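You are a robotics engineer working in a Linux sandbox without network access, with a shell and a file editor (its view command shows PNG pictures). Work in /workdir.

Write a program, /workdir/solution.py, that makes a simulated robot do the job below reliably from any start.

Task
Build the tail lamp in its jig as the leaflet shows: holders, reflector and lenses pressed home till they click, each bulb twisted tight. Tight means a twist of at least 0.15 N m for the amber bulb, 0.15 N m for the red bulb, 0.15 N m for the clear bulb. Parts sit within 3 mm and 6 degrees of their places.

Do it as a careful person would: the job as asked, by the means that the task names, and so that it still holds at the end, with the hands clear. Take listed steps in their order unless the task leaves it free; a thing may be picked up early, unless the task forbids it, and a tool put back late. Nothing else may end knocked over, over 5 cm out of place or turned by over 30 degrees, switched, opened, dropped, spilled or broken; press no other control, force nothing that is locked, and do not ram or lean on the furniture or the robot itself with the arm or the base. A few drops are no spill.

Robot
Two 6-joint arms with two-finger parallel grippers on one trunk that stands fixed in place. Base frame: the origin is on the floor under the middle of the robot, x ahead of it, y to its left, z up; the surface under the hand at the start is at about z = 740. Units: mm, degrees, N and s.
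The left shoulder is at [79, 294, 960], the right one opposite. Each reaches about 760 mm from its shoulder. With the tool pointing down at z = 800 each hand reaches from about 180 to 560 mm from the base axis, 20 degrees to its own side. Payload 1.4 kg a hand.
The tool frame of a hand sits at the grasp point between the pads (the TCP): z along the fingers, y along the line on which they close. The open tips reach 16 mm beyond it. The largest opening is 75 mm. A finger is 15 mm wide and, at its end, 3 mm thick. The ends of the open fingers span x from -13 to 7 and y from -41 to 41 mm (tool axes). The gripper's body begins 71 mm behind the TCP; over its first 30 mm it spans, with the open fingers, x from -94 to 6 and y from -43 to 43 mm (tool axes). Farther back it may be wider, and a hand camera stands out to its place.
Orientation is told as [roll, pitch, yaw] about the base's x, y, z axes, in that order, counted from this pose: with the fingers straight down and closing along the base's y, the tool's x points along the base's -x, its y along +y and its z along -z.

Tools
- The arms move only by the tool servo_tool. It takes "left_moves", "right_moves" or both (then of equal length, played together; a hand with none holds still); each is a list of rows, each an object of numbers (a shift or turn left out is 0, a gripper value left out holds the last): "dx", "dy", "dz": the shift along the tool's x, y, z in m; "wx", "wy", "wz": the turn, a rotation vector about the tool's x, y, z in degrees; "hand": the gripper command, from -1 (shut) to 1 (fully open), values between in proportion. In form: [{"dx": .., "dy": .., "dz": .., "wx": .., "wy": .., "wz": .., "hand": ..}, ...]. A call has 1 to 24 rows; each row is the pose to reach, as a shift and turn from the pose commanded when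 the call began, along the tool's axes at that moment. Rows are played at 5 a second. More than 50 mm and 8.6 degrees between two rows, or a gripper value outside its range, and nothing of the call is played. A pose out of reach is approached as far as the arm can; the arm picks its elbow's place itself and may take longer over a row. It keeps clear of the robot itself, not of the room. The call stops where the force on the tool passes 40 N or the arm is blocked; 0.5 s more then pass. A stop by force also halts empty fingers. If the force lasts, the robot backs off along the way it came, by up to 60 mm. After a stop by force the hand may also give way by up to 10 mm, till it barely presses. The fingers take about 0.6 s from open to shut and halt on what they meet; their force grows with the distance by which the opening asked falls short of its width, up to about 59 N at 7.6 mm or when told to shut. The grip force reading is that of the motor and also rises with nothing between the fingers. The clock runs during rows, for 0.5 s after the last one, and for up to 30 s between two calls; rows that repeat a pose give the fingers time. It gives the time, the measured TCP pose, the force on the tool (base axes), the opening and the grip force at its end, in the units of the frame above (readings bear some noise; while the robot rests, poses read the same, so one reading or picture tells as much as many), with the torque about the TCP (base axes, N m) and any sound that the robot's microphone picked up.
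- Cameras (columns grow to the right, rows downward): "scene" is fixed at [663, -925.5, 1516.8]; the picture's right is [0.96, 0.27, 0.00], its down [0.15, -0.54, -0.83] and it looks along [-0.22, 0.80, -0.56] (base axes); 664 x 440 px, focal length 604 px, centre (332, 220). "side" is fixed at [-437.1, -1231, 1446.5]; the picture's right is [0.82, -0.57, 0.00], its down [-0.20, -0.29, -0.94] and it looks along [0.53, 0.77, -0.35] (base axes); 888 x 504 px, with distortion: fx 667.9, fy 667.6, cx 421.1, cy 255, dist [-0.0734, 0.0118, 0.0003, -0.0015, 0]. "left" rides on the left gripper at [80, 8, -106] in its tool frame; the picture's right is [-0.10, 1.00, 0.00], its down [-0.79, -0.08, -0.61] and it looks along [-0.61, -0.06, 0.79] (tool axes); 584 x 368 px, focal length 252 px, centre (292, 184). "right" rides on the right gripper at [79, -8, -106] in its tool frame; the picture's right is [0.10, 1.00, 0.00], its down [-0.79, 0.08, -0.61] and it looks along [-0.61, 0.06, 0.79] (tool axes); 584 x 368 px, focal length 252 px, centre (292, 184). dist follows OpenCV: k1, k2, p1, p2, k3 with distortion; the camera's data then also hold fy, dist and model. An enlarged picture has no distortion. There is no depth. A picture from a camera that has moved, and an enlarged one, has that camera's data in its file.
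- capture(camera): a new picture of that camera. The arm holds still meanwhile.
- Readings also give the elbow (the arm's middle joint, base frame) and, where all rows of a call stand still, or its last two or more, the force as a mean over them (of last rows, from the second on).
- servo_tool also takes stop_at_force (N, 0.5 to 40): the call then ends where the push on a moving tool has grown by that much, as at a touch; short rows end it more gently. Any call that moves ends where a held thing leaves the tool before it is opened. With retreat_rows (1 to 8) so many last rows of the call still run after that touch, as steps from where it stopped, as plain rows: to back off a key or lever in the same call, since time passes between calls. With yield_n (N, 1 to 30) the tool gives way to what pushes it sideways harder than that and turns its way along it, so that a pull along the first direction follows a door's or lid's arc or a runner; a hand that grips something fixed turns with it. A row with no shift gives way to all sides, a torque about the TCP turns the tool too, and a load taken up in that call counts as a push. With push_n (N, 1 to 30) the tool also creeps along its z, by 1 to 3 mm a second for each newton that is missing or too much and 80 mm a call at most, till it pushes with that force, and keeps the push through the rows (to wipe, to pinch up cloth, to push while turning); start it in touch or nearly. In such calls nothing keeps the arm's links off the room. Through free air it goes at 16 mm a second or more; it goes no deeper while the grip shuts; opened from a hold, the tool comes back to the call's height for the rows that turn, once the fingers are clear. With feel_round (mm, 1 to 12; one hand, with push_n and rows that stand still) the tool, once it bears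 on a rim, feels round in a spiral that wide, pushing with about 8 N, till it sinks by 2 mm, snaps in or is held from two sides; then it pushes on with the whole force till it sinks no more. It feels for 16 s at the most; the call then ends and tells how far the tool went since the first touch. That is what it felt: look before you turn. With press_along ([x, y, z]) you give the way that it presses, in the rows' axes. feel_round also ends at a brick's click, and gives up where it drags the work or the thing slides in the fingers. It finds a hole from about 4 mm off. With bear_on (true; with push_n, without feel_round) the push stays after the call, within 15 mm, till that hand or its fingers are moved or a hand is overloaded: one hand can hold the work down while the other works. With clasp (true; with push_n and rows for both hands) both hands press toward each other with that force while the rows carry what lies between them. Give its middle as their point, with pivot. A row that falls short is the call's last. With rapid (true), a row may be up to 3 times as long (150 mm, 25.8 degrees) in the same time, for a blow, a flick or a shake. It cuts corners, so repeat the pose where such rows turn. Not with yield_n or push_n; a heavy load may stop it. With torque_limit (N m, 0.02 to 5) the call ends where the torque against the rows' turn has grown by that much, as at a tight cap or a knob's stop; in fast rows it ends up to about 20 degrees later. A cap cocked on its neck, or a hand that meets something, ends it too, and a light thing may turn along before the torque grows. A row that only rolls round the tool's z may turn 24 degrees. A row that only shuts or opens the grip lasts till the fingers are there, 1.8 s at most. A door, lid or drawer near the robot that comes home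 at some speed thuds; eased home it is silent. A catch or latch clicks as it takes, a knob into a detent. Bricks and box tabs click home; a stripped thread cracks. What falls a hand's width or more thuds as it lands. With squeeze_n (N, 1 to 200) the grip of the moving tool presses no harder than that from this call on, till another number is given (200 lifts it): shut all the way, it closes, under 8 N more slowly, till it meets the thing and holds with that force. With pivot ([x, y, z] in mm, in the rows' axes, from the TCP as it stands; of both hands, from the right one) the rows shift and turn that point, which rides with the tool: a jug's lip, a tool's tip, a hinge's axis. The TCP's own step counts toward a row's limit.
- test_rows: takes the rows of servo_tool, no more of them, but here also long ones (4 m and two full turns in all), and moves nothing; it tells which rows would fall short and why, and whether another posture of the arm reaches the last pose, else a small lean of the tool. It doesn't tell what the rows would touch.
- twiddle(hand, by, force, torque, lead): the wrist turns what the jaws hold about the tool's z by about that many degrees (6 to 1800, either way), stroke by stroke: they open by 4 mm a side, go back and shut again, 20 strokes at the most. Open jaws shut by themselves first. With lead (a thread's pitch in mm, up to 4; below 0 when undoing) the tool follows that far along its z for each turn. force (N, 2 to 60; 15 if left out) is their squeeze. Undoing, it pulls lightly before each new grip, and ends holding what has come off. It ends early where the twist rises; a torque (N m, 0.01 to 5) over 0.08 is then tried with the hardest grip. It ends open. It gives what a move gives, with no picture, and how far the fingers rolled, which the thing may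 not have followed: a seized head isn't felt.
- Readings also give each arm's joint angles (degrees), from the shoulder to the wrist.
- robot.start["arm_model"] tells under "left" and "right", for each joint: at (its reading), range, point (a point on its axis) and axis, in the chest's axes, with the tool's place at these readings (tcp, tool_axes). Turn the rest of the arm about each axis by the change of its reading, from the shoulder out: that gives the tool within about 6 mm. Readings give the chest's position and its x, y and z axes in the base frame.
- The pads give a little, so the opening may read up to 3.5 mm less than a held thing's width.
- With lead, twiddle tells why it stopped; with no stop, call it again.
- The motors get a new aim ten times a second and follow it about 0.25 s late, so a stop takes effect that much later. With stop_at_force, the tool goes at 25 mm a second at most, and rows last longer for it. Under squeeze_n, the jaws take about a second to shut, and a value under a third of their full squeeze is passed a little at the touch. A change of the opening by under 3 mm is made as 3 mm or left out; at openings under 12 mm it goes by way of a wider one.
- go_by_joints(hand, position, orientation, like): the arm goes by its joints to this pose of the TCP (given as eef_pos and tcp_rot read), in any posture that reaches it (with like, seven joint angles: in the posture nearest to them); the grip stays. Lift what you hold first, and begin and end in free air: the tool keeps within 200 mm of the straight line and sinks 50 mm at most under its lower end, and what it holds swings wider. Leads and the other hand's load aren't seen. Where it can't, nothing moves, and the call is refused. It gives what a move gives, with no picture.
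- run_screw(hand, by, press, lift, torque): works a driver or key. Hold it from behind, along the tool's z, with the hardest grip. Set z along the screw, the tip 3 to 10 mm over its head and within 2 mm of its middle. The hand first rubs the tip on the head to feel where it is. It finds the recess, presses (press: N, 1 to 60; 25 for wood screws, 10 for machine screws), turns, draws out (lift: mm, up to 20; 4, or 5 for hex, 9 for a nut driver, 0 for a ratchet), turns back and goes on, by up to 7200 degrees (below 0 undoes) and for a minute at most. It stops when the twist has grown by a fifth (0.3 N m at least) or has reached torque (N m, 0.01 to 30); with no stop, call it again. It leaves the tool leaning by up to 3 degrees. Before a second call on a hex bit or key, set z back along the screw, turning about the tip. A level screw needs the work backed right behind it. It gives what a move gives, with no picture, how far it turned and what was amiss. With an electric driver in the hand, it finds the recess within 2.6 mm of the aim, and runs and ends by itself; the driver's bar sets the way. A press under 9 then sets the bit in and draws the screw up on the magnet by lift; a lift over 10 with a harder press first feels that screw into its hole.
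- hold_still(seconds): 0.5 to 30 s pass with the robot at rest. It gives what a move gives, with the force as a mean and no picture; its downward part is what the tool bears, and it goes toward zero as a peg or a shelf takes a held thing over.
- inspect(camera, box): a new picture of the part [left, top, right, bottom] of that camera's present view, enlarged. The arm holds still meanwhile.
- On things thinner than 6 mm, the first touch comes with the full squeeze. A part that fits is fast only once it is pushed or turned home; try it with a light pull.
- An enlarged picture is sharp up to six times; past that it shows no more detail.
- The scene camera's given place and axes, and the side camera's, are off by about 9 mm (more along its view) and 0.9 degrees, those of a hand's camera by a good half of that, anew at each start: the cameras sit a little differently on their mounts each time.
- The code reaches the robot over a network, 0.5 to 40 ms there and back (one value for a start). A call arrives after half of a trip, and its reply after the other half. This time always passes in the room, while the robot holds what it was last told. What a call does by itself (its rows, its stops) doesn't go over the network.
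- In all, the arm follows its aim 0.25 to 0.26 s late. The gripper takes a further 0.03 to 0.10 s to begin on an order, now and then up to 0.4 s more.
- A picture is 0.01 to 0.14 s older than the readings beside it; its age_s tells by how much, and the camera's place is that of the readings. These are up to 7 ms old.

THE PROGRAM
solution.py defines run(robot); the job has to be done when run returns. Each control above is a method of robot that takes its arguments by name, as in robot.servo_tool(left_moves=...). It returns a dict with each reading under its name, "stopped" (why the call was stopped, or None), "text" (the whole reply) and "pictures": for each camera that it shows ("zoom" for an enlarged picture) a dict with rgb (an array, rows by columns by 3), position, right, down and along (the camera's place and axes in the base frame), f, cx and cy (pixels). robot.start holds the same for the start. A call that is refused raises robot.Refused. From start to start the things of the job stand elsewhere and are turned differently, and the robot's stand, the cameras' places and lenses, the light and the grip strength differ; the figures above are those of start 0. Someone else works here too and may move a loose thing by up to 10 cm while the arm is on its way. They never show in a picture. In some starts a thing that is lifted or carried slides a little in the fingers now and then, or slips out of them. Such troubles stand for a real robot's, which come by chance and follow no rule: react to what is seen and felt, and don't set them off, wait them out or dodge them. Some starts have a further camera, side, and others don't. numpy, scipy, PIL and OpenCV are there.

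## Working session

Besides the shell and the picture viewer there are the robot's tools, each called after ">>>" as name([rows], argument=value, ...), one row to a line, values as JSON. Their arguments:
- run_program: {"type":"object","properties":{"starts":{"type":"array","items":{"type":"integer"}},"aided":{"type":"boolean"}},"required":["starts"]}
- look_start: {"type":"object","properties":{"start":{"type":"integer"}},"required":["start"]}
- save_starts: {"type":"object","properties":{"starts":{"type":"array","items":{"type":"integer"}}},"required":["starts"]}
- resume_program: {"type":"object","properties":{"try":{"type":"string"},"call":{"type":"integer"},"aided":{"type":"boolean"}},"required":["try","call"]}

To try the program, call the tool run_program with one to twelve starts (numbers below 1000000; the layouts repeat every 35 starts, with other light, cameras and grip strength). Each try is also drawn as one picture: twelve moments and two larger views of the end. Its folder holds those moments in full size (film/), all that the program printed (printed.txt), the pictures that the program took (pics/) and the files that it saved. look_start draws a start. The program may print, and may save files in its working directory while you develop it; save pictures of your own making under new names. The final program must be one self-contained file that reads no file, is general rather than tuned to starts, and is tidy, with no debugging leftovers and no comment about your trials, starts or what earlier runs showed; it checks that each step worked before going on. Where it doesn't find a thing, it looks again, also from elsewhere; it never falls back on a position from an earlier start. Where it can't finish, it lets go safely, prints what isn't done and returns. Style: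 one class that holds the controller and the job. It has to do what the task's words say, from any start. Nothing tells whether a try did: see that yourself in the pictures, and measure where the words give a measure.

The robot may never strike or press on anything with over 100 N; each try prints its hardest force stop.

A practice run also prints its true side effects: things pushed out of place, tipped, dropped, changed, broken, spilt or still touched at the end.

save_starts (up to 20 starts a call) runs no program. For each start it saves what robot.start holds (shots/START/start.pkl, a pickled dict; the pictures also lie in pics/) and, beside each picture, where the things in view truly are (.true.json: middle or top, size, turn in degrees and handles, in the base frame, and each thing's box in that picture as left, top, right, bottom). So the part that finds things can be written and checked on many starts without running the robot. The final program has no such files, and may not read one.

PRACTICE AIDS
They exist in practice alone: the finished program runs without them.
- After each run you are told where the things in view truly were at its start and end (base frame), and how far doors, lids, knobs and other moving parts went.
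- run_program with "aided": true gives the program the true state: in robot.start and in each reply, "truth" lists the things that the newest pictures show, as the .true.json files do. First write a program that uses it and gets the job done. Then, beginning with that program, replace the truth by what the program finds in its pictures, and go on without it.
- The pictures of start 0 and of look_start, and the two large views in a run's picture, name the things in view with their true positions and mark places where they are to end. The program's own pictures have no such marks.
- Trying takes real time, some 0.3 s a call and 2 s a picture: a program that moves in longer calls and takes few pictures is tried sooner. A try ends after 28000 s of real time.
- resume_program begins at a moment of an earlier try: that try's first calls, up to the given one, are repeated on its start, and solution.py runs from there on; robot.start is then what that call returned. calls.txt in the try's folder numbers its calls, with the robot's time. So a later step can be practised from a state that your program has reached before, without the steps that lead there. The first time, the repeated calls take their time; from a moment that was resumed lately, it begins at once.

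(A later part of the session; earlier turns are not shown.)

>>> run_program(starts=[63,45,58,60,46,44], aided=true)

```text
start 63: the program ran to its end; ended at 1163 s after 849 calls; force stops 0; side effects: none; picture: runs/044_start63/film.png
truly, at the start (base frame, mm): tail lamp housing middle [645.0, -29.0, 752.0], turned 94.0 degrees; green bulb holder middle [489.0, -370.0, 755.0], turned -128.0 degrees; blue bulb holder middle [539.0, 52.0, 763.0], turned 113.0 degrees; yellow bulb holder middle [355.0, -47.0, 755.0], turned 1.0 degrees; amber bulb middle [381.0, -127.0, 751.0], turned -169.0 degrees; red bulb middle [394.0, -194.0, 751.0], turned 176.0 degrees; clear bulb middle [340.0, -159.0, 751.0], turned -53.0 degrees; red reflector middle [625.0, -403.0, 747.0], turned -101.0 degrees; amber lens middle [575.0, 280.0, 768.0], turned 140.0 degrees; red lens middle [692.0, 239.0, 768.0], turned -92.0 degrees; clear lens middle [432.0, 192.0, 768.0], turned -58.0 degrees; bulb board middle [544.0, -246.0, 751.0], turned -82.0 degrees
truly, at the end (base frame, mm): tail lamp housing middle [550.0, 1.0, 760.0], turned -90.0 degrees; green bulb holder middle [550.0, 87.0, 769.0], turned -79.0 degrees; blue bulb holder middle [550.0, 25.0, 769.0], turned 41.0 degrees; yellow bulb holder middle [550.0, -37.0, 769.0], turned -85.0 degrees; amber bulb middle [550.0, 87.0, 792.0], turned 0.0 degrees; red bulb middle [550.0, 25.0, 792.0], turned 65.0 degrees; clear bulb middle [550.0, -37.0, 792.0], turned 117.0 degrees; red reflector middle [550.0, -93.0, 773.0], turned -90.0 degrees; amber lens middle [550.0, 87.0, 795.0], turned -180.0 degrees; red lens middle [550.0, 25.0, 795.0], turned 179.0 degrees; clear lens middle [550.0, -37.0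, 795.0], turned -180.0 degrees; orange lead middle [377.0, -555.0, 743.0]; bulb board middle [544.0, -246.0, 751.0], turned -82.0 degrees; white lead middle [466.0, -555.0, 743.0]; orange plug middle [356.0, -653.0, 747.0], turned -180.0 degrees; orange plug middle [398.0, -653.0, 747.0], turned -180.0 degrees
The tail lamp is built.

start 45: the program ran to its end; ended at 947 s after 713 calls; force stops 0; side effects: none; picture: runs/044_start45/film.png
truly, at the start (base frame, mm): tail lamp housing middle [251.0, 72.0, 752.0], turned -75.0 degrees; green bulb holder middle [511.0, -115.0, 755.0], turned 170.0 degrees; blue bulb holder middle [405.0, -35.0, 763.0], turned 148.0 degrees; yellow bulb holder middle [244.0, -153.0, 755.0], turned 36.0 degrees; amber bulb middle [470.0, -195.0, 751.0], turned 25.0 degrees; red bulb middle [415.0, -128.0, 759.0], turned 23.0 degrees; clear bulb middle [224.0, -356.0, 751.0], turned 56.0 degrees; red reflector middle [502.0, -51.0, 747.0], turned 118.0 degrees; amber lens middle [312.0, 286.0, 768.0], turned 112.0 degrees; red lens middle [567.0, 133.0, 768.0], turned 26.0 degrees; clear lens middle [470.0, 315.0, 768.0], turned -16.0 degrees; bulb board middle [349.0, -325.0, 751.0], turned -90.0 degrees; tail lamp leaflet middle [689.0, -140.0, 873.0], turned -97.0 degrees
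truly, at the end (base frame, mm): tail lamp housing middle [400.0, -50.0, 760.0], turned -90.0 degrees; green bulb holder middle [400.0, 36.0, 769.0], turned -15.0 degrees; blue bulb holder middle [400.0, -26.0, 769.0], turned 14.0 degrees; yellow bulb holder middle [400.0, -88.0, 769.0], turned 24.0 degrees; amber bulb middle [400.0, 36.0, 792.0], turned 45.0 degrees; red bulb middle [400.0, -26.0, 792.0], turned 64.0 degrees; clear bulb middle [400.0, -88.0, 792.0], turned 81.0 degrees; red reflector middle [400.0, -144.0, 773.0], turned -90.0 degrees; amber lens middle [400.0, 36.0, 795.0], turned 90.0 degrees; red lens middle [400.0, -26.0, 795.0], turned 0.0 degrees; clear lens middle [400.0, -88.0, 795.0], turned -90.0 degrees; bulb board middle [349.0, -325.0, 751.0], turned -90.0 degrees; orange lead middle [227.0, -605.0, 743.0]; white lead middle [315.0, -605.0, 743.0]; green lead middle [403.0, -605.0, 743.0]; purple lead middle [491.0, -605.0, 743.0]
The tail lamp is built.

start 58: the program ran to its end; ended at 1286 s after 957 calls; force stops 0; side effects: none; picture: runs/044_start58/film.png
truly, at the start (base frame, mm): tail lamp housing middle [385.0, -64.0, 752.0], turned -91.0 degrees; green bulb holder middle [662.0, -76.0, 755.0], turned 58.0 degrees; blue bulb holder middle [400.0, -335.0, 765.0], turned -2.0 degrees; yellow bulb holder middle [342.0, -335.0, 755.0], turned 91.0 degrees; amber bulb middle [641.0, -277.0, 751.0], turned 81.0 degrees; red bulb middle [475.0, -416.0, 751.0], turned 86.0 degrees; clear bulb middle [464.0, -52.0, 751.0], turned -148.0 degrees; red reflector middle [632.0, -204.0, 747.0], turned -117.0 degrees; amber lens middle [429.0, 330.0, 768.0], turned -104.0 degrees; red lens middle [584.0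, 214.0, 768.0], turned -94.0 degrees; clear lens middle [444.0, 144.0, 768.0], turned 105.0 degrees; orange lead middle [377.0, -555.0, 743.0]; orange plug middle [356.0, -653.0, 747.0], turned -180.0 degrees; orange plug middle [398.0, -653.0, 747.0], turned -180.0 degrees; white lead middle [466.0, -555.0, 743.0]; white plug middle [444.0, -653.0, 747.0], turned -180.0 degrees
truly, at the end (base frame, mm): tail lamp housing middle [550.0, 0.0, 760.0], turned -90.0 degrees; green bulb holder middle [550.0, 86.0, 769.0], turned 55.0 degrees; blue bulb holder middle [550.0, 24.0, 769.0], turned -18.0 degrees; yellow bulb holder middle [550.0, -38.0, 769.0], turned -160.0 degrees; amber bulb middle [550.0, 86.0, 792.0], turned 125.0 degrees; red bulb middle [550.0, 24.0, 792.0], turned 92.0 degrees; clear bulb middle [550.0, -38.0, 792.0], turned -105.0 degrees; red reflector middle [550.0, -94.0, 773.0], turned -90.0 degrees; amber lens middle [550.0, 86.0, 794.0], turned 1.0 degrees; red lens middle [550.0, 24.0, 795.0], turned -90.0 degrees; clear lens middle [550.0, -38.0, 795.0], turned 179.0 degrees; bulb board middle [484.0, -284.0, 751.0], turned -93.0 degrees; orange lead middle [377.0, -555.0, 743.0]; white lead middle [466.0, -555.0, 743.0]; orange plug middle [356.0, -653.0, 747.0], turned -180.0 degrees; orange plug middle [398.0, -653.0, 747.0], turned -180.0 degrees
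The tail lamp is built.

start 60: the program ran to its end; ended at 721 s after 558 calls; force stops 0; side effects: none; picture: runs/044_start60/film.png
truly, at the start (base frame, mm): tail lamp housing middle [306.0, -26.0, 752.0], turned -88.0 degrees; green bulb holder middle [503.0, -343.0, 765.0], turned -55.0 degrees; blue bulb holder middle [598.0, -23.0, 755.0], turned -95.0 degrees; yellow bulb holder middle [645.0, -117.0, 755.0], turned -148.0 degrees; amber bulb middle [518.0, 6.0, 759.0], turned -59.0 degrees; red bulb middle [420.0, -421.0, 751.0], turned 82.0 degrees; clear bulb middle [485.0, -416.0, 751.0], turned 65.0 degrees; red reflector middle [609.0, -184.0, 747.0], turned -29.0 degrees; amber lens middle [633.0, 235.0, 768.0], turned -139.0 degrees; red lens middle [440.0, 208.0, 768.0], turned 180.0 degrees; clear lens middle [322.0, 148.0, 768.0], turned 119.0 degrees; bulb board middle [433.0, -276.0, 751.0], turned -102.0 degrees
truly, at the end (base frame, mm): tail lamp housing middle [500.0, -49.0, 760.0], turned -90.0 degrees; green bulb holder middle [500.0, 37.0, 769.0], turned -35.0 degrees; blue bulb holder middle [500.0, -25.0, 769.0], turned -173.0 degrees; yellow bulb holder middle [500.0, -87.0, 769.0], turned 148.0 degrees; amber bulb middle [500.0, 37.0, 792.0], turned 104.0 degrees; red bulb middle [500.0, -25.0, 792.0], turned 81.0 degrees; clear bulb middle [500.0, -87.0, 792.0], turned -175.0 degrees; red reflector middle [500.0, -143.0, 773.0], turned -90.0 degrees; amber lens middle [500.0, 37.0, 795.0], turned 90.0 degrees; red lens middle [500.0, -25.0, 795.0], turned 180.0 degrees; clear lens middle [500.0, -87.0, 795.0], turned 0.0 degrees; bulb board middle [433.0, -276.0, 751.0], turned -102.0 degrees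; orange lead middle [327.0, -605.0, 743.0]; white lead middle [415.0, -605.0, 743.0]; green lead middle [503.0, -605.0, 743.0]
The tail lamp is built.

start 46: the program ran to its end; ended at 750 s after 562 calls; force stops 1, the hardest at 42 N; side effects: none; picture: runs/044_start46/film.png
truly, at the start (base frame, mm): tail lamp housing middle [259.0, -28.0, 752.0], turned -92.0 degrees; green bulb holder middle [307.0, -360.0, 765.0], turned 78.0 degrees; blue bulb holder middle [563.0, -151.0, 755.0], turned -151.0 degrees; yellow bulb holder middle [478.0, -190.0, 755.0], turned 107.0 degrees; amber bulb middle [268.0, -236.0, 751.0], turned -103.0 degrees; red bulb middle [346.0, 0.0, 751.0], turned -122.0 degrees; clear bulb middle [373.0, -410.0, 751.0], turned 96.0 degrees; red reflector middle [340.0, -98.0, 747.0], turned -124.0 degrees; amber lens middle [390.0, 285.0, 768.0], turned -163.0 degrees; red lens middle [483.0, 218.0, 768.0], turned -78.0 degrees; clear lens middle [270.0, 290.0, 768.0], turned 160.0 degrees; bulb board middle [401.0, -309.0, 751.0], turned -93.0 degrees; tail lamp leaflet middle [674.0, 111.0, 873.0], turned -87.0 degrees
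truly, at the end (base frame, mm): tail lamp housing middle [450.0, 0.0, 760.0], turned -90.0 degrees; green bulb holder middle [450.0, 86.0, 769.0], turned -147.0 degrees; blue bulb holder middle [450.0, 24.0, 769.0], turned -130.0 degrees; yellow bulb holder middle [450.0, -38.0, 769.0], turned -16.0 degrees; amber bulb middle [450.0, 86.0, 792.0], turned 14.0 degrees; red bulb middle [450.0, 24.0, 792.0], turned 66.0 degrees; clear bulb middle [450.0, -38.0, 792.0], turned -56.0 degrees; red reflector middle [450.0, -94.0, 773.0], turned -90.0 degrees; amber lens middle [450.0, 87.0, 794.0], turned 90.0 degrees; red lens middle [450.0, 24.0, 795.0], turned -90.0 degrees; clear lens middle [450.0, -38.0, 795.0], turned 0.0 degrees; bulb board middle [401.0, -309.0, 751.0], turned -93.0 degrees; orange lead middle [277.0, -555.0, 743.0]; white lead middle [365.0, -555.0, 743.0]; green lead middle [453.0, -555.0, 743.0]; orange plug middle [256.0, -653.0, 747.0], turned -180.0 degrees
The tail lamp is built.

start 44: the program ran to its end; ended at 751 s after 582 calls; force stops 0; side effects: none; picture: runs/044_start44/film.png
truly, at the start (base frame, mm): tail lamp housing middle [314.0, 110.0, 752.0], turned -92.0 degrees; green bulb holder middle [298.0, -117.0, 755.0], turned 45.0 degrees; blue bulb holder middle [544.0, 11.0, 755.0], turned -150.0 degrees; yellow bulb holder middle [480.0, -109.0, 755.0], turned -134.0 degrees; amber bulb middle [475.0, -198.0, 754.0], turned 123.0 degrees; red bulb middle [441.0, -5.0, 759.0], turned -138.0 degrees; clear bulb middle [325.0, -409.0, 751.0], turned -21.0 degrees; red reflector middle [572.0, -78.0, 747.0], turned -77.0 degrees; amber lens middle [562.0, 163.0, 768.0], turned -89.0 degrees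; red lens middle [528.0, 276.0, 768.0], turned 109.0 degrees; clear lens middle [281.0, 342.0, 768.0], turned -137.0 degrees; orange lead middle [277.0, -505.0, 743.0]; white lead middle [365.0, -505.0, 743.0]; orange plug middle [256.0, -603.0, 747.0], turned -180.0 degrees; orange plug middle [298.0, -603.0, 747.0], turned 180.0 degrees; white plug middle [344.0, -603.0, 747.0], turned -180.0 degrees
truly, at the end (base frame, mm): tail lamp housing middle [450.0, 51.0, 760.0], turned -90.0 degrees; green bulb holder middle [450.0, 137.0, 769.0], turned -90.0 degrees; blue bulb holder middle [450.0, 75.0, 769.0], turned -138.0 degrees; yellow bulb holder middle [450.0, 13.0, 769.0], turned 106.0 degrees; amber bulb middle [450.0, 137.0, 792.0], turned 21.0 degrees; red bulb middle [450.0, 75.0, 792.0], turned 124.0 degrees; clear bulb middle [450.0, 13.0, 792.0], turned -62.0 degrees; red reflector middle [450.0, -43.0, 773.0], turned -90.0 degrees; amber lens middle [450.0, 137.0, 795.0], turned 90.0 degrees; red lens middle [450.0, 75.0, 795.0], turned 90.0 degrees; clear lens middle [450.0, 13.0, 795.0], turned -180.0 degrees; bulb board middle [391.0, -257.0, 751.0], turned -109.0 degrees; orange lead middle [277.0, -505.0, 743.0]; white lead middle [365.0, -505.0, 743.0]; green lead middle [453.0, -505.0, 743.0]; orange plug middle [298.0, -603.0, 747.0], turned 180.0 degrees
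The tail lamp is built.
```

```bash
cd /workdir; dev/sm.sh 044
```

```text
== 044_start44 The tail lamp is built.
SLID amber bulb [ -0.6  -2.6  -0.  -14.  -15.7   1.7] #231; insert amber bulb! #261; install amber bulb! #261; insert clear bulb! #384; install clear bulb! #384; insert reflector x3; insert red lens x3; SLID clear lens [-4.5  0.6  2.5 -0.6  1.3 -0.4] #563; insert clear lens x3 
== 044_start45 The tail lamp is built.
plan red bulb right lean0 cost25.3; plan red bulb right lean0 cost25.2; push_home green holder True #241; push_home blue holder True #253; push_home yellow holder True #267; SLID amber bulb [ -0.6  -0.7   0.7  -3.1  -2.  -14.4] #283; STOP #462; push_home green holder True #462; STOP #475; push_home blue holder True #475; push_home yellow holder True #488; push_home amber lens True #555; STOP #568; push_home blue holder True #568; push_home yellow holder True #582; push_home reflector True #595; push_home amber lens True #666; push_home red lens True #678; push_home clear lens True #694; push_home reflector True #709 
== 044_start46 The tail lamp is built.
insert green holder x3; plan red bulb right lean-60 cost28.4; POP #421; insert red lens! #424; install red lens! #424; push_home amber lens True #449; STOP #460; STOP #461; push_home blue holder True #461; push_home yellow holder True #474; push_home reflector True #487; insert clear lens x3 
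== 044_start58 The tail lamp is built.
sight_seated housing! #92; sight_seated housing! #95; sight_seated housing! #98; check_housing ! #98; install housing! #98; insert green holder x3; plan amber bulb right lean54 cost26.5; insert clear bulb! #398; install clear bulb! #398; POP #400; sight_seated housing! #418; sight_seated housing! #421; sight_seated housing! #424; check_housing ! #424; push_home green holder True #432; push_home blue holder! #438; push_home blue holder True #446; push_home yellow holder! #454; push_home yellow holder True #463; insert housing x3; sight_seated clear bulb! #548; tighten clear bulb! #548; install clear bulb! #548; sight_seated clear bulb! #554; sight_seated clear bulb! #557; sight_seated clear bulb! #561; insert clear bulb! #591; install clear bulb! #591 ...
== 044_start60 The tail lamp is built.
POP #464; insert clear lens x3; insert clear lens! #466; install clear lens! #466; push_home amber lens True #490; push_home red lens True #499; STOP #513; push_home yellow holder True #513; push_home reflector True #526 
== 044_start63 The tail lamp is built.
plan housing right lean-48 cost25.2 final=False; pick housing! #133; plan housing right lean-36 cost26.5 final=False; pick housing! #144; plan housing right lean-36 cost28.8 final=False; SLID blue holder [-2.1  0.2 -0.1 -2.3  0.7 -1.8] #221; insert blue holder x8; push_home green holder True #302; push_home blue holder True #314; push_home yellow holder True #328; insert red bulb! #407; install red bulb! #407; push_home green holder True #566; push_home blue holder True #577; STOP #591; push_home yellow holder True #591; insert reflector x3; push_home amber lens True #666; STOP #678; push_home blue holder True #678; push_home yellow holder True #692; push_home reflector True #706; insert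 red lens x3; push_home amber lens True #807; push_home red lens True #819; push_home clear lens True #833; push_home reflector True #845 
```

```bash
cd /workdir/runs; awk '/#376 /,/#425 /' 044_start58/log.txt | cut -c1-210; grep -h -B3 "passed 40\|blocked" 044_start45/log.txt | cut -c1-220 | head -n 9
```

```text
(no output)
```

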